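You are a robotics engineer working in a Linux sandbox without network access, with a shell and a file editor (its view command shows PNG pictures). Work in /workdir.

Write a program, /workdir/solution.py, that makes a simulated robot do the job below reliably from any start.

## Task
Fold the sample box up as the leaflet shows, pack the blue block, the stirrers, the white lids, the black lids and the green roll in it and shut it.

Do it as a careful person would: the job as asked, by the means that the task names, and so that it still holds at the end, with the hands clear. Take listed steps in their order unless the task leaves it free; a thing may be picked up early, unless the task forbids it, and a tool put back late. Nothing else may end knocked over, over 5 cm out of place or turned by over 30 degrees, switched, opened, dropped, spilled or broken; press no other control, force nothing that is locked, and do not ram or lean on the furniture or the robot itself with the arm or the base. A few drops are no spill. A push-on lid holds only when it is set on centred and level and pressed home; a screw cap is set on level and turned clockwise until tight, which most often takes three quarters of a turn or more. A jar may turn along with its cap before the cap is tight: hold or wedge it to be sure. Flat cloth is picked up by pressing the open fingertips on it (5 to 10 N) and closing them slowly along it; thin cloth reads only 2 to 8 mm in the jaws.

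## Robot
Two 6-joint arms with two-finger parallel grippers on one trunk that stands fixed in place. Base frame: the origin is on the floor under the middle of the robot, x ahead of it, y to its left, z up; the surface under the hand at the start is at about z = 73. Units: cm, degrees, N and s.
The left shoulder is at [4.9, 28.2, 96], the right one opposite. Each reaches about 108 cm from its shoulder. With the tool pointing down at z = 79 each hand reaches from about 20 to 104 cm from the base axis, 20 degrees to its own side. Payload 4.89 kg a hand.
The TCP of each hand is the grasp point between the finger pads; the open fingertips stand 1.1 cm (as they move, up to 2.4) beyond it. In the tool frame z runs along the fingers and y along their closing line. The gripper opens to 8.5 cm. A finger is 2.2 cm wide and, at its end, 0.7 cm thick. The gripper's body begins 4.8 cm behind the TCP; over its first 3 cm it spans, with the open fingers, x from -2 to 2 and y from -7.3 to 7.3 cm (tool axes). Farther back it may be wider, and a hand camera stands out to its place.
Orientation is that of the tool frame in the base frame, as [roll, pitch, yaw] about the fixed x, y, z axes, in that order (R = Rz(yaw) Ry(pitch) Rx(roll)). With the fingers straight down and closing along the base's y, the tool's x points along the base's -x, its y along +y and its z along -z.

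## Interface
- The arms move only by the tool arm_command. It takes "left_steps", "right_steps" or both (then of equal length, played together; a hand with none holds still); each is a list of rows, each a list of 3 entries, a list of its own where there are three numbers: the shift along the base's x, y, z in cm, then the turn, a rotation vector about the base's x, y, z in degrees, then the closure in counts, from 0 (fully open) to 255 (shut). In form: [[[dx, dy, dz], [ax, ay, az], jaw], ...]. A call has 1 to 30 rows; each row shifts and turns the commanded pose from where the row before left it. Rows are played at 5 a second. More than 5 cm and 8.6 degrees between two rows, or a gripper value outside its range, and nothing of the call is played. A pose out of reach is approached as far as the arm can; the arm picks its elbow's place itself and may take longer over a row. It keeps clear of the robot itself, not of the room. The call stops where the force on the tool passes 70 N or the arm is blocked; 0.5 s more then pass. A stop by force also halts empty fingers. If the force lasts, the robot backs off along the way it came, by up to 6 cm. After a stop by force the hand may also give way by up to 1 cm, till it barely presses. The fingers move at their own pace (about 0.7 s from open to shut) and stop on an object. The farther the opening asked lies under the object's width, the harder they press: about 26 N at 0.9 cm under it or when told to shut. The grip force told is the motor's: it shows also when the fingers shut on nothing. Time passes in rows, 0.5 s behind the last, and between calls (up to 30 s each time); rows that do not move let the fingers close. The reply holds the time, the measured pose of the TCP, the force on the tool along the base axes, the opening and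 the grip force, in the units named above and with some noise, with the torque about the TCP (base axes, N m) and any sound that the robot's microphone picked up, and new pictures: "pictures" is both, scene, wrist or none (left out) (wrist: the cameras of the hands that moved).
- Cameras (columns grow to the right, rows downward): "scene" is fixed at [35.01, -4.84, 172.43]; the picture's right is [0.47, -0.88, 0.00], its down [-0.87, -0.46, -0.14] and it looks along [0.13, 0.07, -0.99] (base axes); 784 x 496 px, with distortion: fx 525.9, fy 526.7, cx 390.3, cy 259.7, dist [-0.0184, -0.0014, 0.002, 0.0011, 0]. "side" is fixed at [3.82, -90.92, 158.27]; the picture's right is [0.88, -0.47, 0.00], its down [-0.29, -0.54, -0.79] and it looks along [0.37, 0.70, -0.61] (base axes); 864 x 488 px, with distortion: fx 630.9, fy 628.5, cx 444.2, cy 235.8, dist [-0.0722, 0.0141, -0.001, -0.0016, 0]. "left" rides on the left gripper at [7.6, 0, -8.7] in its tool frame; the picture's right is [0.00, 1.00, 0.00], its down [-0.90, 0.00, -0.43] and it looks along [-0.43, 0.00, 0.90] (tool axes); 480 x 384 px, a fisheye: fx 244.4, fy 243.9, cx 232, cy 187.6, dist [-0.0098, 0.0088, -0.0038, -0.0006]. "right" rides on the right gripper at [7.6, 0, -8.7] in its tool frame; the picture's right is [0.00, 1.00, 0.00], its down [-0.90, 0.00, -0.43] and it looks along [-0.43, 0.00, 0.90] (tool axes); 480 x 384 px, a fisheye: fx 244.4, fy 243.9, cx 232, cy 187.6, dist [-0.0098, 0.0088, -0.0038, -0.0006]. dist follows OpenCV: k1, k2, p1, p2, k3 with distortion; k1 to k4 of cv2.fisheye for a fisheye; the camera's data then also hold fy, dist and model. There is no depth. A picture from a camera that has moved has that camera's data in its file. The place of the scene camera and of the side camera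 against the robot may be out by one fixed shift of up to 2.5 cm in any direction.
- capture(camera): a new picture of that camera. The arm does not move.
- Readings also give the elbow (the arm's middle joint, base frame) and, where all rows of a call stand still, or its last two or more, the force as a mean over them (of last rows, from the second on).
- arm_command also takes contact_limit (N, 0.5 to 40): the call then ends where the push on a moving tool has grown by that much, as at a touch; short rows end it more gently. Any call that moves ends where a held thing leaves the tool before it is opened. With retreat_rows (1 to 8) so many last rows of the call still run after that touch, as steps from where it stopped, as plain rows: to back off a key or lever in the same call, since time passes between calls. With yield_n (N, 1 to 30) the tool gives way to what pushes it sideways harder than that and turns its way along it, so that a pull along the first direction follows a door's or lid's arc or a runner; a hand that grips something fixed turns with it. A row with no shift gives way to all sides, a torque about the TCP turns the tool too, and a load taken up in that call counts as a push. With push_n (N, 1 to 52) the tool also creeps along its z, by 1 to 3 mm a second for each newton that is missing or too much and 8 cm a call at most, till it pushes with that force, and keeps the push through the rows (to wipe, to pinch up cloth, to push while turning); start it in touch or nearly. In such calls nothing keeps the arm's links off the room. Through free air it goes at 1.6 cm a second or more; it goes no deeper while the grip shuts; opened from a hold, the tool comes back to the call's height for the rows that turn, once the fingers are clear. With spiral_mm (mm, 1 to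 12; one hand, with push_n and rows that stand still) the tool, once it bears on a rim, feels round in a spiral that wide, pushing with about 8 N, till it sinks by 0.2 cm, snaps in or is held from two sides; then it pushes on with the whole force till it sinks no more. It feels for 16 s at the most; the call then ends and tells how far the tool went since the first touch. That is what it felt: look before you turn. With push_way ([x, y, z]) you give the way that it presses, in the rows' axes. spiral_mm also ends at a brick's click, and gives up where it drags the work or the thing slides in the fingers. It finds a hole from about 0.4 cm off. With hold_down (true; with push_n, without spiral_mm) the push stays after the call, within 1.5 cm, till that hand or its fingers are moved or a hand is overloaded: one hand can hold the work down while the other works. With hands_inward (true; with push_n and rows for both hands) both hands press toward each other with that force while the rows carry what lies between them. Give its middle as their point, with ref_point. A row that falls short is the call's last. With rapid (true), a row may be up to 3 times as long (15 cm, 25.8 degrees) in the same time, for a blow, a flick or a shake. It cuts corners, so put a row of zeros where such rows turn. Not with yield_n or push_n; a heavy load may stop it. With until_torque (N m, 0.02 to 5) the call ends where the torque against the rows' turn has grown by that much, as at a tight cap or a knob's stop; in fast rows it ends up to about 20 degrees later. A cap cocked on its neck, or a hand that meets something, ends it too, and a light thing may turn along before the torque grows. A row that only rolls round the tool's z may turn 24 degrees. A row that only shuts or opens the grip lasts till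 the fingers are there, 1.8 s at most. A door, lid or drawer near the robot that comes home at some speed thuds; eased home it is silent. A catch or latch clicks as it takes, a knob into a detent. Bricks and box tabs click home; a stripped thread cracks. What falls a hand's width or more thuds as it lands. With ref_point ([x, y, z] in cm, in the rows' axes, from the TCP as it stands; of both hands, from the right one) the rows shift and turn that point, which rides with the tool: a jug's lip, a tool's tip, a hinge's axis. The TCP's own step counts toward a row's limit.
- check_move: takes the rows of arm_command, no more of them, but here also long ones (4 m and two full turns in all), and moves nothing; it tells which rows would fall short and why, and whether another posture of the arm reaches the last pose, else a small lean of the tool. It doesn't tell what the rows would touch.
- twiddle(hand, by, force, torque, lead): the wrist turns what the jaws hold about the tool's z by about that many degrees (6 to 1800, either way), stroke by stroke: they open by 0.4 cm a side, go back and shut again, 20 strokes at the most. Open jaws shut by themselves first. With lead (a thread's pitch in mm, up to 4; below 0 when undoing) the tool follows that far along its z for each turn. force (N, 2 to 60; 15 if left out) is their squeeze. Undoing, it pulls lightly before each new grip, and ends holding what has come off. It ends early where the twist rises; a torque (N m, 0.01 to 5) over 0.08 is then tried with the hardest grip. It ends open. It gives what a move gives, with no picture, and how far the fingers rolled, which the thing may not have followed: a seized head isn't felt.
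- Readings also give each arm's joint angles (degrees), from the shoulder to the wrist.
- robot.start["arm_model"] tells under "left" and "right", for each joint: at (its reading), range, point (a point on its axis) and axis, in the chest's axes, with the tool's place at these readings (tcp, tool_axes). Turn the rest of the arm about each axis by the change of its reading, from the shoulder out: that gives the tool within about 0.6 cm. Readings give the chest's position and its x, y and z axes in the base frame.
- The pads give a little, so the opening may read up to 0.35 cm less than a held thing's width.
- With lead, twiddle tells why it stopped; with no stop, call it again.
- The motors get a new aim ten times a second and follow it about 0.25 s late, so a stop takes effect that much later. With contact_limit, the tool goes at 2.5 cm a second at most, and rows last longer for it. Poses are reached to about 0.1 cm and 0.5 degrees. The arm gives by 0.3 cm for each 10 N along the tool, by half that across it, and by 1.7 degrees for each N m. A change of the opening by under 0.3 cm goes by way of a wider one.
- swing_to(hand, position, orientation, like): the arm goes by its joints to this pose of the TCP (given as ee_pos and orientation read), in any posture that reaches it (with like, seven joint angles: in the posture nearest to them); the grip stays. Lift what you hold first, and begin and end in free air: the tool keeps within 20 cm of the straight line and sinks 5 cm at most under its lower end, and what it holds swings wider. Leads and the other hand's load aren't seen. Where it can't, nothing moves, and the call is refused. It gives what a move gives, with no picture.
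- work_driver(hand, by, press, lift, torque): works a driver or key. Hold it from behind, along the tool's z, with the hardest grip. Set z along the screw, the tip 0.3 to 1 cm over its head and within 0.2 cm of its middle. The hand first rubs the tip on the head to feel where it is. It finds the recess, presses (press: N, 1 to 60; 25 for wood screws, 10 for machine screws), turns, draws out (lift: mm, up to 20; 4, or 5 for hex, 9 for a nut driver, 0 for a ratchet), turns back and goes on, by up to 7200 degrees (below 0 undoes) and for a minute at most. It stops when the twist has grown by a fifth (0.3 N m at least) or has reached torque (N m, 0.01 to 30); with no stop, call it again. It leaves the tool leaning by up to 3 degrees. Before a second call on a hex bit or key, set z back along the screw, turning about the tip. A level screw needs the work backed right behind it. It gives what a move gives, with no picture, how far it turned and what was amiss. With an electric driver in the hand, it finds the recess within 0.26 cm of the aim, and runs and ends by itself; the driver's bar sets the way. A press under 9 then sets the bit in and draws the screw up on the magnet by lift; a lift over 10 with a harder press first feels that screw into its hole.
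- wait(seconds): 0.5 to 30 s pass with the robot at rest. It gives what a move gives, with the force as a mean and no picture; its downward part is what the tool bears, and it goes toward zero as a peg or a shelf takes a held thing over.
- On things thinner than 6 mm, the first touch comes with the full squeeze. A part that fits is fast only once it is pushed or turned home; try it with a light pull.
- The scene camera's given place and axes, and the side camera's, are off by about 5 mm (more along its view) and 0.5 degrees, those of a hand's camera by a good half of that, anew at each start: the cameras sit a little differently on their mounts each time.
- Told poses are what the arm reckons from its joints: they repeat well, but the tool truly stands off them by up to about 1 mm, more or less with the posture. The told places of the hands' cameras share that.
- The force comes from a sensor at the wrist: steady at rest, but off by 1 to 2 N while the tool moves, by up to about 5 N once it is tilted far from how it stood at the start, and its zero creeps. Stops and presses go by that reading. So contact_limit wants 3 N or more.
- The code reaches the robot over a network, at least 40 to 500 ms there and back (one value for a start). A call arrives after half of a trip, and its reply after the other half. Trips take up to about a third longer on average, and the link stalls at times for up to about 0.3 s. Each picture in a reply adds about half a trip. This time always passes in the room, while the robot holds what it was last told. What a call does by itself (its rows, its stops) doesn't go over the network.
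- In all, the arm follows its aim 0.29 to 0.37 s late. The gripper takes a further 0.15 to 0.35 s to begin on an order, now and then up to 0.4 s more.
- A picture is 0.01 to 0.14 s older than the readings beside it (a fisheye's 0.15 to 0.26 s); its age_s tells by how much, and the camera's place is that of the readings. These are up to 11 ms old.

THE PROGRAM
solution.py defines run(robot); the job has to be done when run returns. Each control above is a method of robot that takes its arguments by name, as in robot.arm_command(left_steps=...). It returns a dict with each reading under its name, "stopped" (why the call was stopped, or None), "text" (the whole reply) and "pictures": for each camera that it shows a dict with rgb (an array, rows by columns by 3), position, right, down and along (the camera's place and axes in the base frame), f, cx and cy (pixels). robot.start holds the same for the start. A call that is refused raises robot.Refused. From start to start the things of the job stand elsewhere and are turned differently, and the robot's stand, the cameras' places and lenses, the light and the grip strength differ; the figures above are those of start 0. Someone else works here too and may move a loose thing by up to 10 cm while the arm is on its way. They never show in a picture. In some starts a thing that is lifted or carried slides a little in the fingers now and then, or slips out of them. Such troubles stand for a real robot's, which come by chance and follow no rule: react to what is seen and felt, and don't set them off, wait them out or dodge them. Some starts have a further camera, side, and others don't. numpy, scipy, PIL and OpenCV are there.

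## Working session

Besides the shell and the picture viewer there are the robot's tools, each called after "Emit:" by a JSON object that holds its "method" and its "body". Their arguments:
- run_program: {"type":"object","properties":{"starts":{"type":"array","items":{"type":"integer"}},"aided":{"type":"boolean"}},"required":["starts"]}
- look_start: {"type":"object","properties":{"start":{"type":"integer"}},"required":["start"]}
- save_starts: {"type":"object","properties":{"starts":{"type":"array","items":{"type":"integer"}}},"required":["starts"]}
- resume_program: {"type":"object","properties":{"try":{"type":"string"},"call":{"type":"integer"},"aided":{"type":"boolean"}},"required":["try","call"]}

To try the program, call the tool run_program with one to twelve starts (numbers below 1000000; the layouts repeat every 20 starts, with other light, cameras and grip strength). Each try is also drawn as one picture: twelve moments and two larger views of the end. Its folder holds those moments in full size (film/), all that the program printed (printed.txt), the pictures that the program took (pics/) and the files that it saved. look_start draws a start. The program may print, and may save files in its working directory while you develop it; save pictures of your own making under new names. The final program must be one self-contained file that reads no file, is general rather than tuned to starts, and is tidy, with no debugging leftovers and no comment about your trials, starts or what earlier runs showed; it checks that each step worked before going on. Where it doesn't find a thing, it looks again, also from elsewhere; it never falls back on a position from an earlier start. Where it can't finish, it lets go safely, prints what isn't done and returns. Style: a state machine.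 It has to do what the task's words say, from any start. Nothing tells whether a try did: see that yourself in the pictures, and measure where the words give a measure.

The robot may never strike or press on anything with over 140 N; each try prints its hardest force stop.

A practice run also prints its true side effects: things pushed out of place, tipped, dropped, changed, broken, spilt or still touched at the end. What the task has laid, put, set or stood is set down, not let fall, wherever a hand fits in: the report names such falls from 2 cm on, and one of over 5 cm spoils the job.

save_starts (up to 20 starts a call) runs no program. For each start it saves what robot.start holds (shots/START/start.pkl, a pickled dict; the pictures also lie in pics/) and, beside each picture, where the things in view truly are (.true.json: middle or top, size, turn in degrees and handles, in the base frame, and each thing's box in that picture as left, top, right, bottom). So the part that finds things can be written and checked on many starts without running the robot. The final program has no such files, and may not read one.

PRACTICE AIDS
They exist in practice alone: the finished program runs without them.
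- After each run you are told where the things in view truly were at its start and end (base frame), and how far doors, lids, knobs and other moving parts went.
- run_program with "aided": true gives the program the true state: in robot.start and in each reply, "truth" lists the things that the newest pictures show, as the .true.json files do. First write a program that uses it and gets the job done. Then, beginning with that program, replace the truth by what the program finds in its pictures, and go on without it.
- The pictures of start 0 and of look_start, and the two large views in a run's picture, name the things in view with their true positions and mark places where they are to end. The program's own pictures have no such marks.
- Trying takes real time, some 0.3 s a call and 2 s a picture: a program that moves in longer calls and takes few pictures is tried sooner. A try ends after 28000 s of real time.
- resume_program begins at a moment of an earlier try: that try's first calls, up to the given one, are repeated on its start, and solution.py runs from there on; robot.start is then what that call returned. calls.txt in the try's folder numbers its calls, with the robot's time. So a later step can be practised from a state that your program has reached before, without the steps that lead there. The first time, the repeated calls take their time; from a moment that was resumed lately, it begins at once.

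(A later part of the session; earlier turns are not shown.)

Emit:
{"method": "run_program", "body": {"starts": [100,101,102,103,104,105,106,107,108,109,110,111]}}

```text
start 100: the program ran to its end; ended at 646 s after 299 calls; force stops 0; side effects: none; picture: runs/042_start100/film.png
truly, at the start (base frame, cm): sample box middle [42.4, -6.0, 73.1], turned -102.0 degrees; blue block middle [66.7, 11.6, 73.8], turned -81.0 degrees; sample box inside top [42.6, -6.0, 73.3], turned -102.0 degrees; stirrers middle [36.9, -27.6, 73.8], turned 80.0 degrees; white lids middle [37.8, 18.2, 73.8], turned -96.0 degrees; black lids middle [49.9, -29.3, 73.8], turned 23.0 degrees; green roll middle [52.8, 16.2, 73.8], turned -65.0 degrees; brass thumb nut middle [47.7, -50.7, 79.9], turned -90.0 degrees; sample box left back ear middle [54.7, 3.6, 73.1], turned to 0.0 degrees (shut 90.0, open 0.0); sample box left side middle [45.0, 5.8, 73.1], turned to 0.0 degrees (shut 90.0, open 0.0); leaflet middle [73.6, -56.5, 86.3], turned -90.0 degrees; sample box right lid wing middle [59.5, -20.9, 73.1], turned to 0.0 degrees (shut 90.0, open 0.0); yellow bridge middle [47.7, -56.5, 78.6], turned -90.0 degrees; rusty wheel middle [39.7, -39.5, 74.1], turned -90.0 degrees; sample box left lid wing middle [64.1, 0.6, 73.1], turned to 0.0 degrees (shut 90.0, open 0.0); folded blue t-shirt middle [48.0, 40.8, 75.9], turned -89.0 degrees
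truly, at the end (base frame, cm): sample box middle [43.2, -5.9, 73.1], turned -100.0 degrees; blue block middle [41.0, -6.2, 74.1], turned 7.0 degrees; sample box inside top [43.4, -5.9, 73.3], turned -100.0 degrees; stirrers middle [42.3, -0.8, 74.1], turned 26.0 degrees; white lids middle [41.5, -11.4, 74.1], turned -145.0 degrees; black lids middle [47.6, -3.3, 74.1], turned -1.0 degrees; green roll middle [46.7, -10.0, 74.1], turned -57.0 degrees; sample box right back ear middle [49.2, -14.1, 75.5], turned to 89.5 degrees (shut 90.0, open 0.0); sample box right lid wing middle [42.1, -15.0, 76.0], turned to 90.2 degrees (shut 90.0, open 0.0); sample box lid middle [43.9, -6.0, 77.8], turned to 93.0 degrees (shut 90.0, open 0.0); sample box right side middle [41.6, -15.4, 75.5], turned to 89.6 degrees (shut 90.0, open 0.0); sample box back wall middle [50.9, -7.3, 75.5], turned to 87.3 degrees (shut 90.0, open 0.0); sample box left lid wing middle [45.2, 3.0, 76.0], turned to 91.6 degrees (shut 90.0, open 0.0); sample box wall top middle [36.0, -4.6, 77.8], turned to 92.5 degrees (shut 90.0, open 0.0); sample box left side middle [44.9, 3.6, 75.5], turned to 89.9 degrees (shut 90.0, open 0.0); sample box right front ear middle [34.8, -11.3, 75.5], turned to 89.6 degrees (shut 90.0, open 0.0)
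truly, parts that move: sample box left back ear turns from 90 (shut) to 0 (open) degrees: 0 at the start, -53.8 to 167.1 on the way, 89.4 at the end; sample box left side turns from 90 (shut) to 0 (open) degrees: 0 at the start, 0 to 154.5 on the way, 89.9 at the end; sample box right lid wing turns from 90 (shut) to 0 (open) degrees: 0 at the start, 0 to 172 on the way, 90.2 at the end; sample box left lid wing turns from 90 (shut) to 0 (open) degrees: 0 at the start, 0 to 171.2 on the way, 91.6 at the end; sample box right back ear turns from 90 (shut) to 0 (open) degrees: 0 at the start, -68.2 to 167 on the way, 89.5 at the end; sample box right side turns from 90 (shut) to 0 (open) degrees: 0 at the start, 0 to 158.8 on the way, 89.6 at the end; sample box back wall turns from 90 (shut) to 0 (open) degrees: -0 at the start, -0.1 to 87.3 on the way, 87.3 at the end; sample box lid turns from 90 (shut) to 0 (open) degrees: 0 at the start, -2.5 to 93 on the way, 93 at the end
CHECK_FOLD: the back wall rests at 3 degrees
The box is folded, packed and shut.

start 101: the program ran to its end; ended at 781 s after 311 calls; force stops 0; side effects: none; picture: runs/042_start101/film.png
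truly, at the start (base frame, cm): sample box middle [39.4, 0.8, 73.1], turned -87.0 degrees; blue block middle [57.9, 25.8, 73.8], turned 37.0 degrees; sample box inside top [39.6, 0.9, 73.3], turned -87.0 degrees; stirrers middle [24.6, -20.5, 73.8], turned -88.0 degrees; white lids middle [36.1, 24.6, 73.8], turned -102.0 degrees; black lids middle [51.7, -21.8, 73.8], turned 9.0 degrees; green roll middle [44.0, 21.0, 73.8], turned -144.0 degrees; sample box right lid wing middle [59.8, -9.0, 73.1], turned to 0.0 degrees (shut 90.0, open 0.0); sample box right back ear middle [50.0, -10.6, 73.1], turned to 0.0 degrees (shut 90.0, open 0.0); sample box lid middle [58.9, 1.9, 73.1], turned to 0.0 degrees (shut 90.0, open 0.0); sample box right side middle [40.1, -11.2, 73.1], turned to 0.0 degrees (shut 90.0, open 0.0); sample box lid flap middle [67.9, 2.4, 73.1], turned to 0.0 degrees (shut 90.0, open 0.0); sample box back wall middle [49.4, 1.4, 73.1], turned to -0.0 degrees (shut 90.0, open 0.0); brass thumb nut middle [42.7, -40.7, 79.9], turned -90.0 degrees; leaflet middle [68.6, -46.5, 86.3], turned -90.0 degrees; folded blue t-shirt middle [43.0, 50.8, 75.9], turned -89.0 degrees
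truly, at the end (base frame, cm): sample box middle [38.3, 0.7, 73.1], turned -87.0 degrees; blue block middle [36.2, 0.0, 74.1], turned 20.0 degrees; sample box inside top [38.4, 0.7, 73.3], turned -87.0 degrees; white lids middle [37.8, -5.1, 74.1], turned -153.0 degrees; black lids middle [41.8, 4.5, 74.1], turned -12.0 degrees; green roll middle [42.8, -2.3, 74.1], turned -122.0 degrees; sample box left back ear middle [45.2, 8.1, 75.5], turned to 89.6 degrees (shut 90.0, open 0.0); sample box right back ear middle [45.9, -5.9, 75.5], turned to 89.6 degrees (shut 90.0, open 0.0); sample box left lid wing middle [38.2, 9.9, 75.9], turned to 90.2 degrees (shut 90.0, open 0.0); sample box right lid wing middle [39.1, -8.4, 75.9], turned to 92.4 degrees (shut 90.0, open 0.0); sample box left side middle [37.8, 10.4, 75.5], turned to 89.6 degrees (shut 90.0, open 0.0); sample box right side middle [38.7, -8.9, 75.5], turned to 90.3 degrees (shut 90.0, open 0.0); brass thumb nut middle [42.7, -40.7, 79.9], turned -90.0 degrees; sample box lid middle [39.0, 0.7, 77.7], turned to 93.8 degrees (shut 90.0, open 0.0); sample box back wall middle [46.0, 1.1, 75.5], turned to 87.4 degrees (shut 90.0, open 0.0); rusty wheel middle [34.7, -29.5, 74.1], turned -90.0 degrees
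truly, parts that move: sample box right lid wing turns from 90 (shut) to 0 (open) degrees: 0 at the start, 0 to 170.1 on the way, 92.4 at the end; sample box right back ear turns from 90 (shut) to 0 (open) degrees: 0 at the start, -57.1 to 168 on the way, 89.6 at the end; sample box lid turns from 90 (shut) to 0 (open) degrees: 0 at the start, -2.4 to 93.8 on the way, 93.8 at the end; sample box right side turns from 90 (shut) to 0 (open) degrees: 0 at the start, 0 to 155.4 on the way, 90.3 at the end; sample box lid flap turns from 90 (shut) to 0 (open) degrees: 0 at the start, 0 to 140 on the way, 85.9 at the end; sample box back wall turns from 90 (shut) to 0 (open) degrees: -0 at the start, -0.1 to 87.4 on the way, 87.4 at the end; sample box left back ear turns from 90 (shut) to 0 (open) degrees: 0 at the start, -54.8 to 169 on the way, 89.6 at the end; sample box left lid wing turns from 90 (shut) to 0 (open) degrees: 0 at the start, 0 to 169.5 on the way, 90.2 at the end
The box is folded, packed and shut.

start 102: the program ran to its end; ended at 654 s after 315 calls; force stops 0; side effects: none; picture: runs/042_start102/film.png
truly, at the start (base frame, cm): sample box middle [53.0, 3.1, 73.1], turned -95.0 degrees; blue block middle [71.4, 20.7, 73.8], turned -137.0 degrees; sample box inside top [53.1, 3.1, 73.3], turned -95.0 degrees; stirrers middle [43.7, -14.9, 73.8], turned 164.0 degrees; white lids middle [45.1, 23.0, 73.8], turned -102.0 degrees; black lids middle [52.4, -23.5, 73.8], turned -166.0 degrees; green roll middle [61.8, 19.2, 73.8], turned 27.0 degrees; folded blue t-shirt middle [58.1, 45.8, 75.9], turned -89.0 degrees; sample box left back ear middle [63.9, 14.3, 73.1], turned to 0.0 degrees (shut 90.0, open 0.0);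 sample box left side middle [53.9, 15.1, 73.1], turned to 0.0 degrees (shut 90.0, open 0.0); folded red t-shirt middle [58.8, 46.1, 73.9], turned -91.0 degrees; sample box left front ear middle [43.7, 15.9, 73.1], turned to -0.0 degrees (shut 90.0, open 0.0); sample box left lid wing middle [73.6, 12.5, 73.1], turned to 0.0 degrees (shut 90.0, open 0.0); brass thumb nut middle [57.7, -45.7, 79.9], turned -90.0 degrees; rusty wheel middle [49.7, -34.5, 74.1], turned -90.0 degrees; sample box back wall middle [63.0, 2.3, 73.1], turned to -0.0 degrees (shut 90.0, open 0.0)
truly, at the end (base frame, cm): sample box middle [53.6, 2.8, 73.1], turned -95.0 degrees; blue block middle [51.3, 2.1, 74.1], turned -168.0 degrees; sample box inside top [53.7, 2.7, 73.3], turned -95.0 degrees; stirrers middle [52.4, 7.6, 74.1], turned -150.0 degrees; white lids middle [52.4, -3.0, 74.1], turned -160.0 degrees; black lids middle [57.6, 5.8, 74.1], turned 174.0 degrees; green roll middle [57.7, -1.1, 74.1], turned 44.0 degrees; sample box left lid wing middle [54.8, 11.9, 75.8], turned to 90.0 degrees (shut 90.0, open 0.0); sample box left side middle [54.4, 12.4, 75.5], turned to 90.5 degrees (shut 90.0, open 0.0); sample box left front ear middle [46.8, 10.1, 75.5], turned to 89.6 degrees (shut 90.0, open 0.0); sample box wall top middle [46.2, 3.4, 77.9], turned to 90.4 degrees (shut 90.0, open 0.0); sample box right lid wing middle [53.2, -6.5, 75.8], turned to 89.2 degrees (shut 90.0, open 0.0); sample box right side middle [52.7, -6.9, 75.5], turned to 89.6 degrees (shut 90.0, open 0.0); sample box lid middle [54.3, 2.7, 77.6], turned to 94.8 degrees (shut 90.0, open 0.0); sample box left back ear middle [61.5, 9.1, 75.5], turned to 89.4 degrees (shut 90.0, open 0.0); sample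 box right front ear middle [45.7, -3.3, 75.5], turned to 89.6 degrees (shut 90.0, open 0.0)
truly, parts that move: sample box left back ear turns from 90 (shut) to 0 (open) degrees: 0 at the start, -53.4 to 167 on the way, 89.4 at the end; sample box left side turns from 90 (shut) to 0 (open) degrees: 0 at the start, 0 to 154.4 on the way, 90.5 at the end; sample box left front ear turns from 90 (shut) to 0 (open) degrees: -0 at the start, -53.4 to 156.3 on the way, 89.6 at the end; sample box left lid wing turns from 90 (shut) to 0 (open) degrees: 0 at the start, 0 to 168 on the way, 90 at the end; sample box back wall turns from 90 (shut) to 0 (open) degrees: -0 at the start, -0 to 56.8 on the way, 8.8 at the end; sample box right side turns from 90 (shut) to 0 (open) degrees: 0 at the start, 0 to 151.6 on the way, 89.6 at the end; sample box right front ear turns from 90 (shut) to 0 (open) degrees: -0 at the start, -43.8 to 156 on the way, 89.6 at the end; sample box right back ear turns from 90 (shut) to 0 (open) degrees: 0 at the start, -43.7 to 167.9 on the way, 89.4 at the end
The box is folded, packed and shut.

start 103: the program ran to its end; ended at 772 s after 309 calls; force stops 0; side effects: none; picture: runs/042_start103/film.png
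truly, at the start (base frame, cm): sample box middle [46.7, -6.4, 73.1], turned -105.0 degrees; blue block middle [66.7, 8.3, 73.8], turned -51.0 degrees; sample box inside top [46.8, -6.4, 73.3], turned -105.0 degrees; stirrers middle [47.2, -36.1, 73.8], turned 150.0 degrees; white lids middle [32.8, 12.4, 73.8], turned 165.0 degrees; black lids middle [57.4, -34.9, 73.8], turned 96.0 degrees; green roll middle [42.9, 14.2, 73.8], turned -2.0 degrees; sample box right lid wing middle [62.9, -22.2, 73.1], turned to 0.0 degrees (shut 90.0, open 0.0); sample box right back ear middle [53.1, -20.6, 73.1], turned to 0.0 degrees (shut 90.0, open 0.0); sample box lid middle [65.5, -11.5, 73.1], turned to 0.0 degrees (shut 90.0, open 0.0); sample box left back ear middle [59.4, 2.6, 73.1], turned to 0.0 degrees (shut 90.0, open 0.0); brass thumb nut middle [47.7, -55.7, 79.9], turned -90.0 degrees; sample box lid flap middle [74.2, -13.9, 73.1], turned to 0.0 degrees (shut 90.0, open 0.0); sample box left side middle [49.8, 5.2, 73.1], turned to 0.0 degrees (shut 90.0, open 0.0); sample box right side middle [43.5, -18.0, 73.1], turned to 0.0 degrees (shut 90.0, open 0.0); sample box back wall middle [56.3, -9.0, 73.1], turned to -0.0 degrees (shut 90.0, open 0.0)
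truly, at the end (base frame, cm): sample box middle [44.3, -6.1, 73.1], turned -103.0 degrees; blue block middle [41.8, -6.4, 74.1], turned 4.0 degrees; sample box inside top [44.4, -6.1, 73.3], turned -103.0 degrees; stirrers middle [43.6, -1.1, 74.1], turned -158.0 degrees; white lids middle [42.1, -11.7, 74.1], turned 113.0 degrees; black lids middle [48.6, -3.9, 74.1], turned 71.0 degrees; green roll middle [47.4, -10.6, 74.1], turned 37.0 degrees; sample box right back ear middle [49.7, -14.6, 75.5], turned to 90.0 degrees (shut 90.0, open 0.0); sample box right lid wing middle [42.5, -15.1, 76.0], turned to 90.0 degrees (shut 90.0, open 0.0); sample box lid middle [45.0, -6.3, 77.8], turned to 93.0 degrees (shut 90.0, open 0.0); sample box right side middle [42.0, -15.5, 75.5], turned to 89.7 degrees (shut 90.0, open 0.0); sample box back wall middle [51.8, -7.9, 75.5], turned to 87.4 degrees (shut 90.0, open 0.0); sample box wall top middle [37.1, -4.4, 77.8], turned to 93.7 degrees (shut 90.0, open 0.0); sample box left lid wing middle [46.8, 2.7, 76.0], turned to 93.0 degrees (shut 90.0, open 0.0); sample box left side middle [46.5, 3.3, 75.5], turned to 90.2 degrees (shut 90.0, open 0.0); folded blue t-shirt middle [48.0, 35.8, 75.9], turned -89.0 degrees
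truly, parts that move: sample box right lid wing turns from 90 (shut) to 0 (open) degrees: 0 at the start, 0 to 172 on the way, 90 at the end; sample box right back ear turns from 90 (shut) to 0 (open) degrees: 0 at the start, -60 to 170.2 on the way, 90 at the end; sample box lid turns from 90 (shut) to 0 (open) degrees: 0 at the start, -2.4 to 93 on the way, 93 at the end; sample box left back ear turns from 90 (shut) to 0 (open) degrees: 0 at the start, -55.2 to 167.3 on the way, 89.7 at the end; sample box lid flap turns from 90 (shut) to 0 (open) degrees: 0 at the start, 0 to 140.7 on the way, 86.6 at the end; sample box left side turns from 90 (shut) to 0 (open) degrees: 0 at the start, 0 to 155 on the way, 90.2 at the end; sample box right side turns from 90 (shut) to 0 (open) degrees: 0 at the start, 0 to 156.4 on the way, 89.7 at the end; sample box back wall turns from 90 (shut) to 0 (open) degrees: -0 at the start, -0.1 to 87.4 on the way, 87.4 at the end
The box is folded, packed and shut.

start 104: the program ran to its end; ended at 811 s after 317 calls; force stops 0; side effects: none; picture: runs/042_start104/film.png
truly, at the start (base frame, cm): sample box middle [42.5, 1.1, 73.1], turned -89.0 degrees; blue block middle [62.1, 22.0, 73.8], turned 149.0 degrees; sample box inside top [42.7, 1.2, 73.3], turned -89.0 degrees; stirrers middle [27.8, -20.5, 73.8], turned 146.0 degrees; white lids middle [26.8, 22.0, 73.8], turned -41.0 degrees; black lids middle [47.7, -26.1, 73.8], turned 142.0 degrees; green roll middle [42.0, 21.2, 73.8], turned -106.0 degrees; leaflet middle [68.6, -51.5, 86.3], turned -90.0 degrees; sample box left back ear middle [52.3, 13.3, 73.1], turned to 0.0 degrees (shut 90.0, open 0.0); sample box left side middle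 [42.3, 13.2, 73.1], turned to 0.0 degrees (shut 90.0, open 0.0); sample box left lid wing middle [62.2, 12.4, 73.1], turned to 0.0 degrees (shut 90.0, open 0.0); sample box right lid wing middle [62.5, -9.5, 73.1], turned to 0.0 degrees (shut 90.0, open 0.0); brass thumb nut middle [42.7, -45.7, 79.9], turned -90.0 degrees; sample box right back ear middle [52.6, -10.7, 73.1], turned to 0.0 degrees (shut 90.0, open 0.0); sample box back wall middle [52.5, 1.3, 73.1], turned to -0.0 degrees (shut 90.0, open 0.0); leaflet middle [83.7, -2.1, 86.3], turned -90.0 degrees
truly, at the end (base frame, cm): sample box middle [39.5, 0.6, 73.1], turned -92.0 degrees; blue block middle [37.2, 0.0, 74.1], turned -165.0 degrees; sample box inside top [39.6, 0.6, 73.3], turned -92.0 degrees; stirrers middle [37.9, 5.6, 74.1], turned -147.0 degrees; white lids middle [38.3, -5.3, 74.1], turned -107.0 degrees; black lids middle [43.4, 3.6, 74.1], turned 99.0 degrees; green roll middle [43.4, -3.3, 74.1], turned -87.0 degrees; sample box left back ear middle [47.0, 7.3, 75.5], turned to 89.6 degrees (shut 90.0, open 0.0); sample box left lid wing middle [40.2, 9.6, 76.0], turned to 93.8 degrees (shut 90.0, open 0.0); sample box right back ear middle [46.5, -6.7, 75.5], turned to 90.0 degrees (shut 90.0, open 0.0); sample box left side middle [39.8, 10.2, 75.5], turned to 90.5 degrees (shut 90.0, open 0.0); sample box right lid wing middle [39.6, -8.6, 76.0], turned to 90.5 degrees (shut 90.0, open 0.0); sample box right side middle [39.1, -9.1, 75.5], turned to 89.7 degrees (shut 90.0, open 0.0); sample box lid middle [40.2, 0.6, 77.8], turned to 93.4 degrees (shut 90.0, open 0.0); sample box back wall middle [47.2, 0.3, 75.5], turned to 87.4 degrees (shut 90.0, open 0.0); sample box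 left front ear middle [32.4, 7.5, 75.5], turned to 89.6 degrees (shut 90.0, open 0.0)
truly, parts that move: sample box left back ear turns from 90 (shut) to 0 (open) degrees: 0 at the start, -56.7 to 167.2 on the way, 89.6 at the end; sample box left side turns from 90 (shut) to 0 (open) degrees: 0 at the start, 0 to 155.3 on the way, 90.5 at the end; sample box left lid wing turns from 90 (shut) to 0 (open) degrees: 0 at the start, 0 to 172 on the way, 93.8 at the end; sample box right lid wing turns from 90 (shut) to 0 (open) degrees: 0 at the start, 0 to 168 on the way, 90.5 at the end; sample box right back ear turns from 90 (shut) to 0 (open) degrees: 0 at the start, -55.1 to 167.9 on the way, 90 at the end; sample box back wall turns from 90 (shut) to 0 (open) degrees: -0 at the start, -0.1 to 87.4 on the way, 87.4 at the end; sample box right side turns from 90 (shut) to 0 (open) degrees: 0 at the start, 0 to 154.8 on the way, 89.7 at the end; sample box left front ear turns from 90 (shut) to 0 (open) degrees: -0 at the start, -56.8 to 157.8 on the way, 89.6 at the end
PACK: the hand has no hold on the black lids
CHECK_PACK: no black lids at the right place in the box
The box is folded, packed and shut.

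start 105: the program ran to its end; ended at 668 s after 297 calls; force stops 0; side effects: none; picture: runs/042_start105/film.png
truly, at the start (base frame, cm): sample box middle [55.7, 3.4, 73.1], turned -77.0 degrees; blue block middle [71.6, 27.1, 73.8], turned 0.0 degrees; sample box inside top [55.9, 3.4, 73.3], turned -77.0 degrees; stirrers middle [47.8, -21.6, 73.8], turned 160.0 degrees; white lids middle [38.4, 21.1, 73.8], turned 91.0 degrees; black lids middle [72.6, -16.2, 73.8], turned -63.0 degrees; green roll middle [59.5, 25.5, 73.8], turned 111.0 degrees; sample box right back ear middle [68.1, -6.2, 73.1], turned to 0.0 degrees (shut 90.0, open 0.0); sample box right side middle [58.3, -8.4, 73.1], turned to 0.0 degrees (shut 90.0, open 0.0); folded blue t-shirt middle [58.1, 50.8, 75.9], turned -89.0 degrees; brass thumb nut middle [57.7, -40.7, 79.9], turned -90.0 degrees; folded red t-shirt middle [58.8, 51.1, 73.9], turned -91.0 degrees; sample box right lid wing middle [77.5, -3.0, 73.1], turned to 0.0 degrees (shut 90.0, open 0.0); rusty wheel middle [49.7, -29.5, 74.1], turned -90.0 degrees; sample box right front ear middle [48.3, -10.6, 73.1], turned to -0.0 degrees (shut 90.0, open 0.0); sample box left lid wing middle [72.7, 18.4, 73.1], turned to 0.0 degrees (shut 90.0, open 0.0)
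truly, at the end (base frame, cm): sample box middle [52.5, 3.4, 73.1], turned -71.0 degrees; blue block middle [50.6, 2.1, 74.1], turned 37.0 degrees; sample box inside top [52.7, 3.5, 73.3], turned -71.0 degrees; stirrers middle [49.2, 7.4, 74.1], turned -126.0 degrees; white lids middle [53.6, -2.2, 74.1], turned 56.0 degrees; black lids middle [54.8, 7.9, 74.1], turned -89.0 degrees; green roll middle [57.4, 1.8, 74.1], turned 137.0 degrees; sample box left lid wing middle [49.9, 12.2, 76.0], turned to 90.0 degrees (shut 90.0, open 0.0); sample box left side middle [49.3, 12.5, 75.5], turned to 89.6 degrees (shut 90.0, open 0.0); sample box left back ear middle [57.1, 12.5, 75.5], turned to 89.4 degrees (shut 90.0, open 0.0); sample box lid middle [53.2, 3.7, 77.8], turned to 93.0 degrees (shut 90.0, open 0.0); sample box left front ear middle [43.3, 7.4, 75.5], turned to 89.6 degrees (shut 90.0, open 0.0); sample box right front ear middle [47.8, -5.3, 75.5], turned to 89.6 degrees (shut 90.0, open 0.0); sample box right lid wing middle [55.9, -5.1, 76.0], turned to 92.2 degrees (shut 90.0, open 0.0); sample box wall top middle [45.6, 1.0, 77.8], turned to 92.7 degrees (shut 90.0, open 0.0); rusty wheel middle [49.7, -29.5, 74.1], turned -90.0 degrees
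truly, parts that move: sample box right back ear turns from 90 (shut) to 0 (open) degrees: 0 at the start, -40.1 to 168.8 on the way, 89.4 at the end; sample box right side turns from 90 (shut) to 0 (open) degrees: 0 at the start, 0 to 150.6 on the way, 90.2 at the end; sample box right lid wing turns from 90 (shut) to 0 (open) degrees: 0 at the start, 0 to 170.9 on the way, 92.2 at the end; sample box right front ear turns from 90 (shut) to 0 (open) degrees: -0 at the start, -40.2 to 156.4 on the way, 89.6 at the end; sample box left lid wing turns from 90 (shut) to 0 (open) degrees: 0 at the start, 0 to 171.7 on the way, 90 at the end; sample box left side turns from 90 (shut) to 0 (open) degrees: 0 at the start, 0 to 155.4 on the way, 89.6 at the end; sample box left front ear turns from 90 (shut) to 0 (open) degrees: -0 at the start, -56.8 to 155.2 on the way, 89.6 at the end; sample box left back ear turns from 90 (shut) to 0 (open) degrees: 0 at the start, -56.7 to 168.1 on the way, 89.4 at the end
The box is folded, packed and shut.

start 106: the program ran to its end; ended at 639 s after 298 calls; force stops 0; side effects: none; picture: runs/042_start106/film.png
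truly, at the start (base frame, cm): sample box middle [54.2, -3.8, 73.1], turned -84.0 degrees; blue block middle [72.3, 19.1, 73.8], turned -20.0 degrees; sample box inside top [54.3, -3.7, 73.3], turned -84.0 degrees; stirrers middle [44.6, -25.2, 73.8], turned 100.0 degrees; white lids middle [41.2, 22.1, 73.8], turned -164.0 degrees; black lids middle [59.3, -25.9, 73.8], turned -64.0 degrees; green roll middle [58.3, 17.4, 73.8], turned 78.0 degrees; sample box right side middle [55.5, -15.7, 73.1], turned to 0.0 degrees (shut 90.0, open 0.0); rusty wheel middle [49.7, -34.5, 74.1], turned -90.0 degrees; brass thumb nut middle [57.7, -45.7, 79.9], turned -90.0 degrees; sample box left back ear middle [62.7, 9.3, 73.1], turned to 0.0 degrees (shut 90.0, open 0.0); folded blue t-shirt middle [58.1, 45.8, 75.9], turned -89.0 degrees; sample box left side middle [52.8, 8.2, 73.1], turned to 0.0 degrees (shut 90.0, open 0.0); sample box right back ear middle [65.4, -14.6, 73.1], turned to 0.0 degrees (shut 90.0, open 0.0); sample box right front ear middle [45.3, -16.8, 73.1], turned to -0.0 degrees (shut 90.0, open 0.0); folded red t-shirt middle [58.8, 46.1, 73.9], turned -91.0 degrees
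truly, at the end (base frame, cm): sample box middle [53.3, -3.8, 73.1], turned -84.0 degrees; sample box inside top [53.5, -3.8, 73.3], turned -84.0 degrees; stirrers middle [51.0, 0.7, 74.1], turned -139.0 degrees; white lids middle [53.0, -9.4, 74.1], turned 149.0 degrees; black lids middle [56.6, -0.2, 74.1], turned -73.0 degrees; green roll middle [57.8, -6.8, 74.1], turned 106.0 degrees; sample box right lid wing middle [54.7, -12.9, 76.0], turned to 89.8 degrees (shut 90.0, open 0.0); sample box right side middle [54.3, -13.4, 75.5], turned to 90.3 degrees (shut 90.0, open 0.0); sample box right front ear middle [46.7, -11.2, 75.5], turned to 89.6 degrees (shut 90.0, open 0.0); sample box wall top middle [46.0, -4.6, 77.8], turned to 93.4 degrees (shut 90.0, open 0.0); sample box lid middle [54.0, -3.7, 77.7], turned to 93.4 degrees (shut 90.0, open 0.0); sample box left lid wing middle [52.8, 5.4, 76.0], turned to 90.2 degrees (shut 90.0, open 0.0); sample box left side middle [52.3, 5.8, 75.5], turned to 89.7 degrees (shut 90.0, open 0.0); sample box lid flap middle [46.8, -4.5, 75.7], turned to 86.2 degrees (shut 90.0, open 0.0); sample box right back ear middle [61.4, -10.0, 75.5], turned to 89.5 degrees (shut 90.0, open 0.0); sample box inner wall middle [46.4, -4.5, 75.5], turned to 85.7 degrees (shut 90.0, open 0.0)
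truly, parts that move: sample box right side turns from 90 (shut) to 0 (open) degrees: 0 at the start, 0 to 152.1 on the way, 90.3 at the end; sample box left back ear turns from 90 (shut) to 0 (open) degrees: 0 at the start, -53.8 to 168.7 on the way, 89.4 at the end; sample box left side turns from 90 (shut) to 0 (open) degrees: 0 at the start, 0 to 154.5 on the way, 89.7 at the end; sample box right back ear turns from 90 (shut) to 0 (open) degrees: 0 at the start, -45.4 to 168.2 on the way, 89.5 at the end; sample box right front ear turns from 90 (shut) to 0 (open) degrees: -0 at the start, -45.5 to 156.1 on the way, 89.6 at the end; sample box left front ear turns from 90 (shut) to 0 (open) degrees: -0 at the start, -53.9 to 155.2 on the way, 89.6 at the end; sample box front wall turns from 90 (shut) to 0 (open) degrees: -0 at the start, -0 to 92.7 on the way, 89.4 at the end; sample box wall top turns from 90 (shut) to 0 (open) degrees: -0 at the start, -0 to 97.1 on the way, 93.4 at the end
The box is folded, packed and shut.

start 107: the program ran to its end; ended at 595 s after 289 calls; force stops 0; side effects: none; picture: runs/042_start107/film.png
truly, at the start (base frame, cm): sample box middle [66.3, -0.8, 73.1], turned 89.0 degrees; blue block middle [68.5, 20.9, 73.8], turned -132.0 degrees; sample box inside top [66.1, -0.8, 73.3], turned 89.0 degrees; stirrers middle [51.4, -21.8, 73.8], turned -169.0 degrees; white lids middle [43.9, 20.6, 73.8], turned 157.0 degrees; black lids middle [63.4, -23.8, 73.8], turned 20.0 degrees; green roll middle [52.2, 19.7, 73.8], turned 37.0 degrees; folded blue t-shirt middle [58.1, 45.8, 75.9], turned -89.0 degrees; folded red t-shirt middle [58.8, 46.1, 73.9], turned -91.0 degrees; sample box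 left back ear middle [56.2, -12.6, 73.1], turned to 0.0 degrees (shut 90.0, open 0.0); sample box left lid wing middle [46.3, -11.5, 73.1], turned to 0.0 degrees (shut 90.0, open 0.0); sample box right side middle [66.4, 11.2, 73.1], turned to 0.0 degrees (shut 90.0, open 0.0); sample box right back ear middle [56.5, 11.3, 73.1], turned to 0.0 degrees (shut 90.0, open 0.0); sample box left side middle [66.1, -12.8, 73.1], turned to 0.0 degrees (shut 90.0, open 0.0); rusty wheel middle [49.7, -34.5, 74.1], turned -90.0 degrees; sample box back wall middle [56.3, -0.6, 73.1], turned to -0.0 degrees (shut 90.0, open 0.0)
truly, at the end (base frame, cm): sample box middle [68.8, -1.0, 73.1], turned 100.0 degrees; blue block middle [70.8, 0.0, 74.1], turned -154.0 degrees; sample box inside top [68.7, -1.0, 73.3], turned 100.0 degrees; stirrers middle [71.1, -5.7, 74.1], turned -135.0 degrees; white lids middle [68.7, 4.9, 74.1], turned 113.0 degrees; black lids middle [65.6, -4.1, 74.1], turned 16.0 degrees; green roll middle [63.9, 2.7, 74.1], turned 62.0 degrees; sample box left back ear middle [62.9, -9.2, 75.5], turned to 89.5 degrees (shut 90.0, open 0.0); sample box right back ear middle [60.4, 4.6, 75.5], turned to 90.1 degrees (shut 90.0, open 0.0); rusty wheel middle [49.7, -34.5, 74.1], turned -90.0 degrees; sample box right lid wing middle [66.8, 8.0, 75.7], turned to 91.1 degrees (shut 90.0, open 0.0); sample box right side middle [67.1, 8.5, 75.5], turned to 90.4 degrees (shut 90.0, open 0.0); sample box back wall middle [61.3, -2.3, 75.5], turned to 89.3 degrees (shut 90.0, open 0.0); sample box left lid wing middle [70.2, -10.1, 75.7], turned to 88.6 degrees (shut 90.0, open 0.0); sample box left side middle [70.6, -10.5, 75.5], turned to 89.5 degrees (shut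 90.0, open 0.0); brass thumb nut middle [57.7, -45.7, 79.9], turned -90.0 degrees
truly, parts that move: sample box left back ear turns from 90 (shut) to 0 (open) degrees: 0 at the start, -50.4 to 166.8 on the way, 89.5 at the end; sample box left lid wing turns from 90 (shut) to 0 (open) degrees: 0 at the start, 0 to 172 on the way, 88.6 at the end; sample box right side turns from 90 (shut) to 0 (open) degrees: 0 at the start, 0 to 150.7 on the way, 90.4 at the end; sample box right back ear turns from 90 (shut) to 0 (open) degrees: 0 at the start, -40.3 to 169.8 on the way, 90.1 at the end; sample box left side turns from 90 (shut) to 0 (open) degrees: 0 at the start, 0 to 153.5 on the way, 89.5 at the end; sample box back wall turns from 90 (shut) to 0 (open) degrees: -0 at the start, -0.1 to 89.3 on the way, 89.3 at the end; sample box right lid wing turns from 90 (shut) to 0 (open) degrees: 0 at the start, 0 to 170.7 on the way, 91.1 at the end; sample box lid turns from 90 (shut) to 0 (open) degrees: 0 at the start, -2.7 to 93.2 on the way, 93.2 at the end
The box is folded, packed and shut.

start 108: the program ran to its end; ended at 645 s after 287 calls; force stops 0; side effects: none; picture: runs/042_start108/film.png
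truly, at the start (base frame, cm): sample box middle [42.2, 1.0, 73.1], turned -90.0 degrees; blue block middle [54.2, 20.9, 73.8], turned 31.0 degrees; sample box inside top [42.4, 1.0, 73.3], turned -90.0 degrees; stirrers middle [53.8, -25.6, 73.8], turned -140.0 degrees; white lids middle [33.4, 20.3, 73.8], turned -160.0 degrees; black lids middle [37.3, -22.3, 73.8], turned -55.0 degrees; green roll middle [44.7, 21.7, 73.8], turned -155.0 degrees; sample box right lid wing middle [62.1, -9.9, 73.1], turned to 0.0 degrees (shut 90.0, open 0.0); sample box right back ear middle [52.3, -11.0, 73.1], turned to 0.0 degrees (shut 90.0, open 0.0); sample box right side middle [42.3, -11.0, 73.1], turned to 0.0 degrees (shut 90.0, open 0.0); sample box left lid wing middle [62.0, 12.1, 73.1], turned to 0.0 degrees (shut 90.0, open 0.0); brass thumb nut middle [47.7, -45.7, 79.9], turned -90.0 degrees; sample box lid middle [61.8, 1.1, 73.1], turned to 0.0 degrees (shut 90.0, open 0.0); sample box back wall middle [52.3, 1.0, 73.1], turned to -0.0 degrees (shut 90.0, open 0.0); rusty wheel middle [39.7, -34.5, 74.1], turned -90.0 degrees; sample box left back ear middle [52.2, 13.0, 73.1], turned to 0.0 degrees (shut 90.0, open 0.0)
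truly, at the end (base frame, cm): sample box middle [42.8, 0.9, 73.1], turned -92.0 degrees; blue block middle [40.6, 0.4, 74.1], turned 15.0 degrees; sample box inside top [43.0, 0.9, 73.3], turned -92.0 degrees; stirrers middle [41.3, 5.8, 74.1], turned -147.0 degrees; white lids middle [41.8, -4.7, 74.1], turned 143.0 degrees; black lids middle [46.6, 4.1, 74.1], turned -82.0 degrees; green roll middle [46.8, -2.6, 74.1], turned -135.0 degrees; sample box left lid wing middle [43.6, 10.0, 75.9], turned to 91.6 degrees (shut 90.0, open 0.0); sample box left side middle [43.2, 10.5, 75.5], turned to 90.0 degrees (shut 90.0, open 0.0); sample box left back ear middle [50.4, 7.6, 75.5], turned to 89.4 degrees (shut 90.0, open 0.0); sample box right lid wing middle [42.9, -8.3, 75.9], turned to 90.4 degrees (shut 90.0, open 0.0); sample box right back ear middle [49.9, -6.4, 75.5], turned to 89.4 degrees (shut 90.0, open 0.0); sample box right side middle [42.4, -8.8, 75.5], turned to 89.6 degrees (shut 90.0, open 0.0); sample box lid middle [43.5, 0.9, 77.7], turned to 93.9 degrees (shut 90.0, open 0.0); sample box left front ear middle [35.8, 7.9, 75.5], turned to 89.6 degrees (shut 90.0, open 0.0); sample box back wall middle [50.6, 0.6, 75.5], turned to 87.4 degrees (shut 90.0, open 0.0)
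truly, parts that move: sample box right lid wing turns from 90 (shut) to 0 (open) degrees: 0 at the start, 0 to 170.8 on the way, 90.4 at the end; sample box right back ear turns from 90 (shut) to 0 (open) degrees: 0 at the start, -52.8 to 167.6 on the way, 89.4 at the end; sample box right side turns from 90 (shut) to 0 (open) degrees: 0 at the start, 0 to 154.2 on the way, 89.6 at the end; sample box left lid wing turns from 90 (shut) to 0 (open) degrees: 0 at the start, 0 to 172 on the way, 91.6 at the end; sample box lid turns from 90 (shut) to 0 (open) degrees: 0 at the start, -2.2 to 93.9 on the way, 93.9 at the end; sample box back wall turns from 90 (shut) to 0 (open) degrees: -0 at the start, -0 to 87.4 on the way, 87.4 at the end; sample box left back ear turns from 90 (shut) to 0 (open) degrees: 0 at the start, -58.4 to 167.2 on the way, 89.4 at the end; sample box left side turns from 90 (shut) to 0 (open) degrees: 0 at the start, 0 to 155.9 on the way, 90 at the end
The box is folded, packed and shut.

start 109: the program ran to its end; ended at 748 s after 326 calls; force stops 0; side effects: none; picture: runs/042_start109/film.png
truly, at the start (base frame, cm): sample box middle [51.5, -2.7, 73.1], turned -89.0 degrees; blue block middle [75.1, 20.0, 73.8], turned 71.0 degrees; sample box inside top [51.7, -2.7, 73.3], turned -89.0 degrees; stirrers middle [38.3, -24.1, 73.8], turned 81.0 degrees; white lids middle [39.4, 21.3, 73.8], turned 131.0 degrees; black lids middle [59.1, -23.5, 73.8], turned -46.0 degrees; green roll middle [63.7, 17.4, 73.8], turned 37.0 degrees; sample box right back ear middle [61.8, -14.5, 73.1], turned to 0.0 degrees (shut 90.0, open 0.0); sample box right lid wing middle [71.6, -13.2, 73.1], turned to 0.0 degrees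 (shut 90.0, open 0.0); folded blue t-shirt middle [53.1, 45.8, 75.9], turned -89.0 degrees; sample box right side middle [51.8, -14.7, 73.1], turned to 0.0 degrees (shut 90.0, open 0.0); brass thumb nut middle [52.7, -45.7, 79.9], turned -90.0 degrees; folded red t-shirt middle [53.8, 46.1, 73.9], turned -91.0 degrees; sample box left lid wing middle [71.1, 8.8, 73.1], turned to 0.0 degrees (shut 90.0, open 0.0); rusty wheel middle [44.7, -34.5, 74.1], turned -90.0 degrees; sample box back wall middle [61.5, -2.5, 73.1], turned to -0.0 degrees (shut 90.0, open 0.0)
truly, at the end (base frame, cm): sample box middle [49.2, -12.6, 73.1], turned -65.0 degrees; blue block middle [47.4, -14.1, 74.1], turned 42.0 degrees; sample box inside top [49.3, -12.5, 73.3], turned -65.0 degrees; stirrers middle [45.5, -9.0, 74.1], turned 60.0 degrees; white lids middle [50.9, -18.0, 74.1], turned 102.0 degrees; black lids middle [51.1, -8.0, 74.1], turned -4.0 degrees; green roll middle [54.6, -13.7, 74.1], turned 85.0 degrees; sample box lid middle [49.8, -12.3, 77.7], turned to 93.5 degrees (shut 90.0, open 0.0); sample box wall top middle [42.5, -15.7, 77.9], turned to 83.8 degrees (shut 90.0, open 0.0); sample box right lid wing middle [53.5, -20.6, 75.9], turned to 92.1 degrees (shut 90.0, open 0.0); sample box right side middle [53.3, -21.3, 75.5], turned to 90.1 degrees (shut 90.0, open 0.0); sample box right front ear middle [45.4, -21.8, 75.5], turned to 89.6 degrees (shut 90.0, open 0.0); sample box lid flap middle [43.3, -15.4, 75.7], turned to 86.1 degrees (shut 90.0, open 0.0); sample box inner wall middle [42.9, -15.6, 75.6], turned to 95.3 degrees (shut 90.0, open 0.0); sample box front wall middle [42.2, -15.9, 75.5], turned to 89.4 degrees (shut 90.0, open 0.0); sample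 box right back ear middle [58.8, -15.8, 75.5], turned to 89.4 degrees (shut 90.0, open 0.0)
truly, parts that move: sample box right back ear turns from 90 (shut) to 0 (open) degrees: 0 at the start, -48.5 to 166.2 on the way, 89.4 at the end; sample box right lid wing turns from 90 (shut) to 0 (open) degrees: 0 at the start, 0 to 170.6 on the way, 92.1 at the end; sample box right side turns from 90 (shut) to 0 (open) degrees: 0 at the start, 0 to 152.9 on the way, 90.1 at the end; sample box left lid wing turns from 90 (shut) to 0 (open) degrees: 0 at the start, 0 to 171 on the way, 89.9 at the end; sample box back wall turns from 90 (shut) to 0 (open) degrees: -0 at the start, -0.1 to 81.3 on the way, 10 at the end; sample box right front ear turns from 90 (shut) to 0 (open) degrees: -0 at the start, -48.5 to 156 on the way, 89.6 at the end; sample box left side turns from 90 (shut) to 0 (open) degrees: 0 at the start, 0 to 153.4 on the way, 90 at the end; sample box left front ear turns from 90 (shut) to 0 (open) degrees: -0 at the start, -50.2 to 156.7 on the way, 89.6 at the end
PACK: something lies under the blue block
CHECK_PACK: no blue block at the right place in the box
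The box is folded, packed and shut.

start 110: the program ran to its end; ended at 703 s after 296 calls; force stops 0; side effects: none; picture: runs/042_start110/film.png
truly, at the start (base frame, cm): sample box middle [39.3, 6.0, 73.1], turned -89.0 degrees; blue block middle [64.2, 25.5, 73.8], turned -12.0 degrees; sample box inside top [39.4, 6.0, 73.3], turned -89.0 degrees; stirrers middle [30.4, -18.4, 73.8], turned 114.0 degrees; white lids middle [27.5, 26.4, 73.8], turned -149.0 degrees; black lids middle [43.6, -17.6, 73.8], turned 4.0 degrees; green roll middle [37.5, 26.8, 73.8], turned -75.0 degrees; sample box right lid wing middle [59.2, -4.7, 73.1], turned to 0.0 degrees (shut 90.0, open 0.0); sample box right back ear middle [49.4, -5.8, 73.1], turned to 0.0 degrees (shut 90.0, open 0.0); leaflet middle [83.0, 7.5, 86.3], turned -88.0 degrees; sample box lid flap middle [67.8, 6.4, 73.1], turned to 0.0 degrees (shut 90.0, open 0.0); sample box lid middle [58.8, 6.3, 73.1], turned to 0.0 degrees (shut 90.0, open 0.0); folded blue t-shirt middle [43.1, 50.8, 75.9], turned -89.0 degrees; sample box left back ear middle [49.0, 18.2, 73.1], turned to 0.0 degrees (shut 90.0, open 0.0); sample box left lid wing middle [58.9, 17.3, 73.1], turned to 0.0 degrees (shut 90.0, open 0.0); folded red t-shirt middle [43.8, 51.1, 73.9], turned -91.0 degrees
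truly, at the end (base frame, cm): sample box middle [38.3, 6.3, 73.1], turned -90.0 degrees; blue block middle [36.2, 5.7, 74.1], turned 17.0 degrees; sample box inside top [38.4, 6.3, 73.3], turned -90.0 degrees; stirrers middle [37.0, 11.4, 74.1], turned -145.0 degrees; white lids middle [37.6, 0.7, 74.1], turned 143.0 degrees; black lids middle [42.0, 9.6, 74.1], turned -26.0 degrees; green roll middle [42.4, 3.0, 74.1], turned -68.0 degrees; sample box left back ear middle [45.6, 13.4, 75.5], turned to 89.5 degrees (shut 90.0, open 0.0); sample box left lid wing middle [38.7, 15.6, 75.9], turned to 89.1 degrees (shut 90.0, open 0.0); sample box lid middle [39.0, 6.3, 77.7], turned to 93.8 degrees (shut 90.0, open 0.0); sample box left side middle [38.2, 16.0, 75.5], turned to 89.6 degrees (shut 90.0, open 0.0); sample box back wall middle [46.0, 6.4, 75.5], turned to 87.4 degrees (shut 90.0, open 0.0); brass thumb nut middle [42.7, -40.7, 79.9], turned -90.0 degrees; sample box right back ear middle [45.6, -0.6, 75.5], turned to 89.4 degrees (shut 90.0, open 0.0); sample box right lid wing middle [38.7, -2.8, 75.9], turned to 92.1 degrees (shut 90.0, open 0.0); sample box wall top middle [30.9, 6.3, 77.9], turned to 87.2 degrees (shut 90.0, open 0.0)
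truly, parts that move: sample box right lid wing turns from 90 (shut) to 0 (open) degrees: 0 at the start, 0 to 170.7 on the way, 92.1 at the end; sample box right back ear turns from 90 (shut) to 0 (open) degrees: 0 at the start, -57.6 to 167 on the way, 89.4 at the end; sample box lid flap turns from 90 (shut) to 0 (open) degrees: 0 at the start, 0 to 138.3 on the way, 85.8 at the end; sample box lid turns from 90 (shut) to 0 (open) degrees: 0 at the start, -2.7 to 93.8 on the way, 93.8 at the end; sample box left back ear turns from 90 (shut) to 0 (open) degrees: 0 at the start, -58.9 to 170.4 on the way, 89.5 at the end; sample box left lid wing turns from 90 (shut) to 0 (open) degrees: 0 at the start, 0 to 171.1 on the way, 89.1 at the end; sample box left side turns from 90 (shut) to 0 (open) degrees: 0 at the start, 0 to 156 on the way, 89.6 at the end; sample box back wall turns from 90 (shut) to 0 (open) degrees: -0 at the start, -0.1 to 87.4 on the way, 87.4 at the end
The box is folded, packed and shut.

start 111: the program ran to its end; ended at 613 s after 284 calls; force stops 0; side effects: none; picture: runs/042_start111/film.png
truly, at the start (base frame, cm): sample box middle [45.7, 3.5, 73.1], turned -90.0 degrees; blue block middle [68.2, 27.1, 73.8], turned 58.0 degrees; sample box inside top [45.8, 3.4, 73.3], turned -90.0 degrees; stirrers middle [38.3, -22.3, 73.8], turned -73.0 degrees; white lids middle [52.6, 24.3, 73.8], turned -61.0 degrees; black lids middle [52.7, -20.1, 73.8], turned 14.0 degrees; green roll middle [35.2, 27.0, 73.8], turned 152.0 degrees; sample box right back ear middle [55.6, -8.6, 73.1], turned to 0.0 degrees (shut 90.0, open 0.0); sample box left back ear middle [55.7, 15.4, 73.1], turned to 0.0 degrees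 (shut 90.0, open 0.0); sample box right side middle [45.6, -8.6, 73.1], turned to 0.0 degrees (shut 90.0, open 0.0); sample box left lid wing middle [65.6, 14.3, 73.1], turned to 0.0 degrees (shut 90.0, open 0.0); sample box right lid wing middle [65.4, -7.6, 73.1], turned to 0.0 degrees (shut 90.0, open 0.0); sample box left side middle [45.7, 15.5, 73.1], turned to 0.0 degrees (shut 90.0, open 0.0); rusty wheel middle [44.7, -29.5, 74.1], turned -90.0 degrees; brass thumb nut middle [52.7, -40.7, 79.9], turned -90.0 degrees; folded blue t-shirt middle [53.1, 50.8, 75.9], turned -89.0 degrees
truly, at the end (base frame, cm): sample box middle [46.2, 3.6, 73.1], turned -92.0 degrees; sample box inside top [46.4, 3.6, 73.3], turned -92.0 degrees; stirrers middle [44.9, 8.4, 74.1], turned 33.0 degrees; white lids middle [45.4, -2.1, 74.1], turned -132.0 degrees; black lids middle [50.2, 6.4, 74.1], turned -18.0 degrees; green roll middle [50.4, -0.2, 74.1], turned 151.0 degrees; sample box left lid wing middle [46.8, 12.7, 75.7], turned to 90.3 degrees (shut 90.0, open 0.0); sample box left side middle [46.5, 13.2, 75.5], turned to 89.5 degrees (shut 90.0, open 0.0); sample box left back ear middle [53.8, 10.4, 75.5], turned to 89.5 degrees (shut 90.0, open 0.0); sample box lid middle [46.8, 3.6, 77.5], turned to 93.2 degrees (shut 90.0, open 0.0); sample box right lid wing middle [46.3, -5.6, 75.7], turned to 91.4 degrees (shut 90.0, open 0.0); sample box right side middle [45.9, -6.1, 75.5], turned to 90.3 degrees (shut 90.0, open 0.0); sample box left front ear middle [39.1, 10.5, 75.5], turned to 89.6 degrees (shut 90.0, open 0.0); brass thumb nut middle [52.7, -40.7, 79.9], turned -90.0 degrees; sample box wall top middle [38.9, 3.8, 77.9], turned to 84.2 degrees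 (shut 90.0, open 0.0); rusty wheel middle [44.7, -29.5, 74.1], turned -90.0 degrees
truly, parts that move: sample box right back ear turns from 90 (shut) to 0 (open) degrees: 0 at the start, -57.8 to 168.6 on the way, 90 at the end; sample box left back ear turns from 90 (shut) to 0 (open) degrees: 0 at the start, -60.8 to 166.5 on the way, 89.5 at the end; sample box right side turns from 90 (shut) to 0 (open) degrees: 0 at the start, 0 to 155.7 on the way, 90.3 at the end; sample box left lid wing turns from 90 (shut) to 0 (open) degrees: 0 at the start, 0 to 171.9 on the way, 90.3 at the end; sample box right lid wing turns from 90 (shut) to 0 (open) degrees: 0 at the start, 0 to 170.9 on the way, 91.4 at the end; sample box left side turns from 90 (shut) to 0 (open) degrees: 0 at the start, 0 to 156.6 on the way, 89.5 at the end; sample box left front ear turns from 90 (shut) to 0 (open) degrees: -0 at the start, -60.9 to 156 on the way, 89.6 at the end; sample box back wall turns from 90 (shut) to 0 (open) degrees: -0 at the start, -0 to 81.3 on the way, 10.2 at the end
The box is folded, packed and shut.
```

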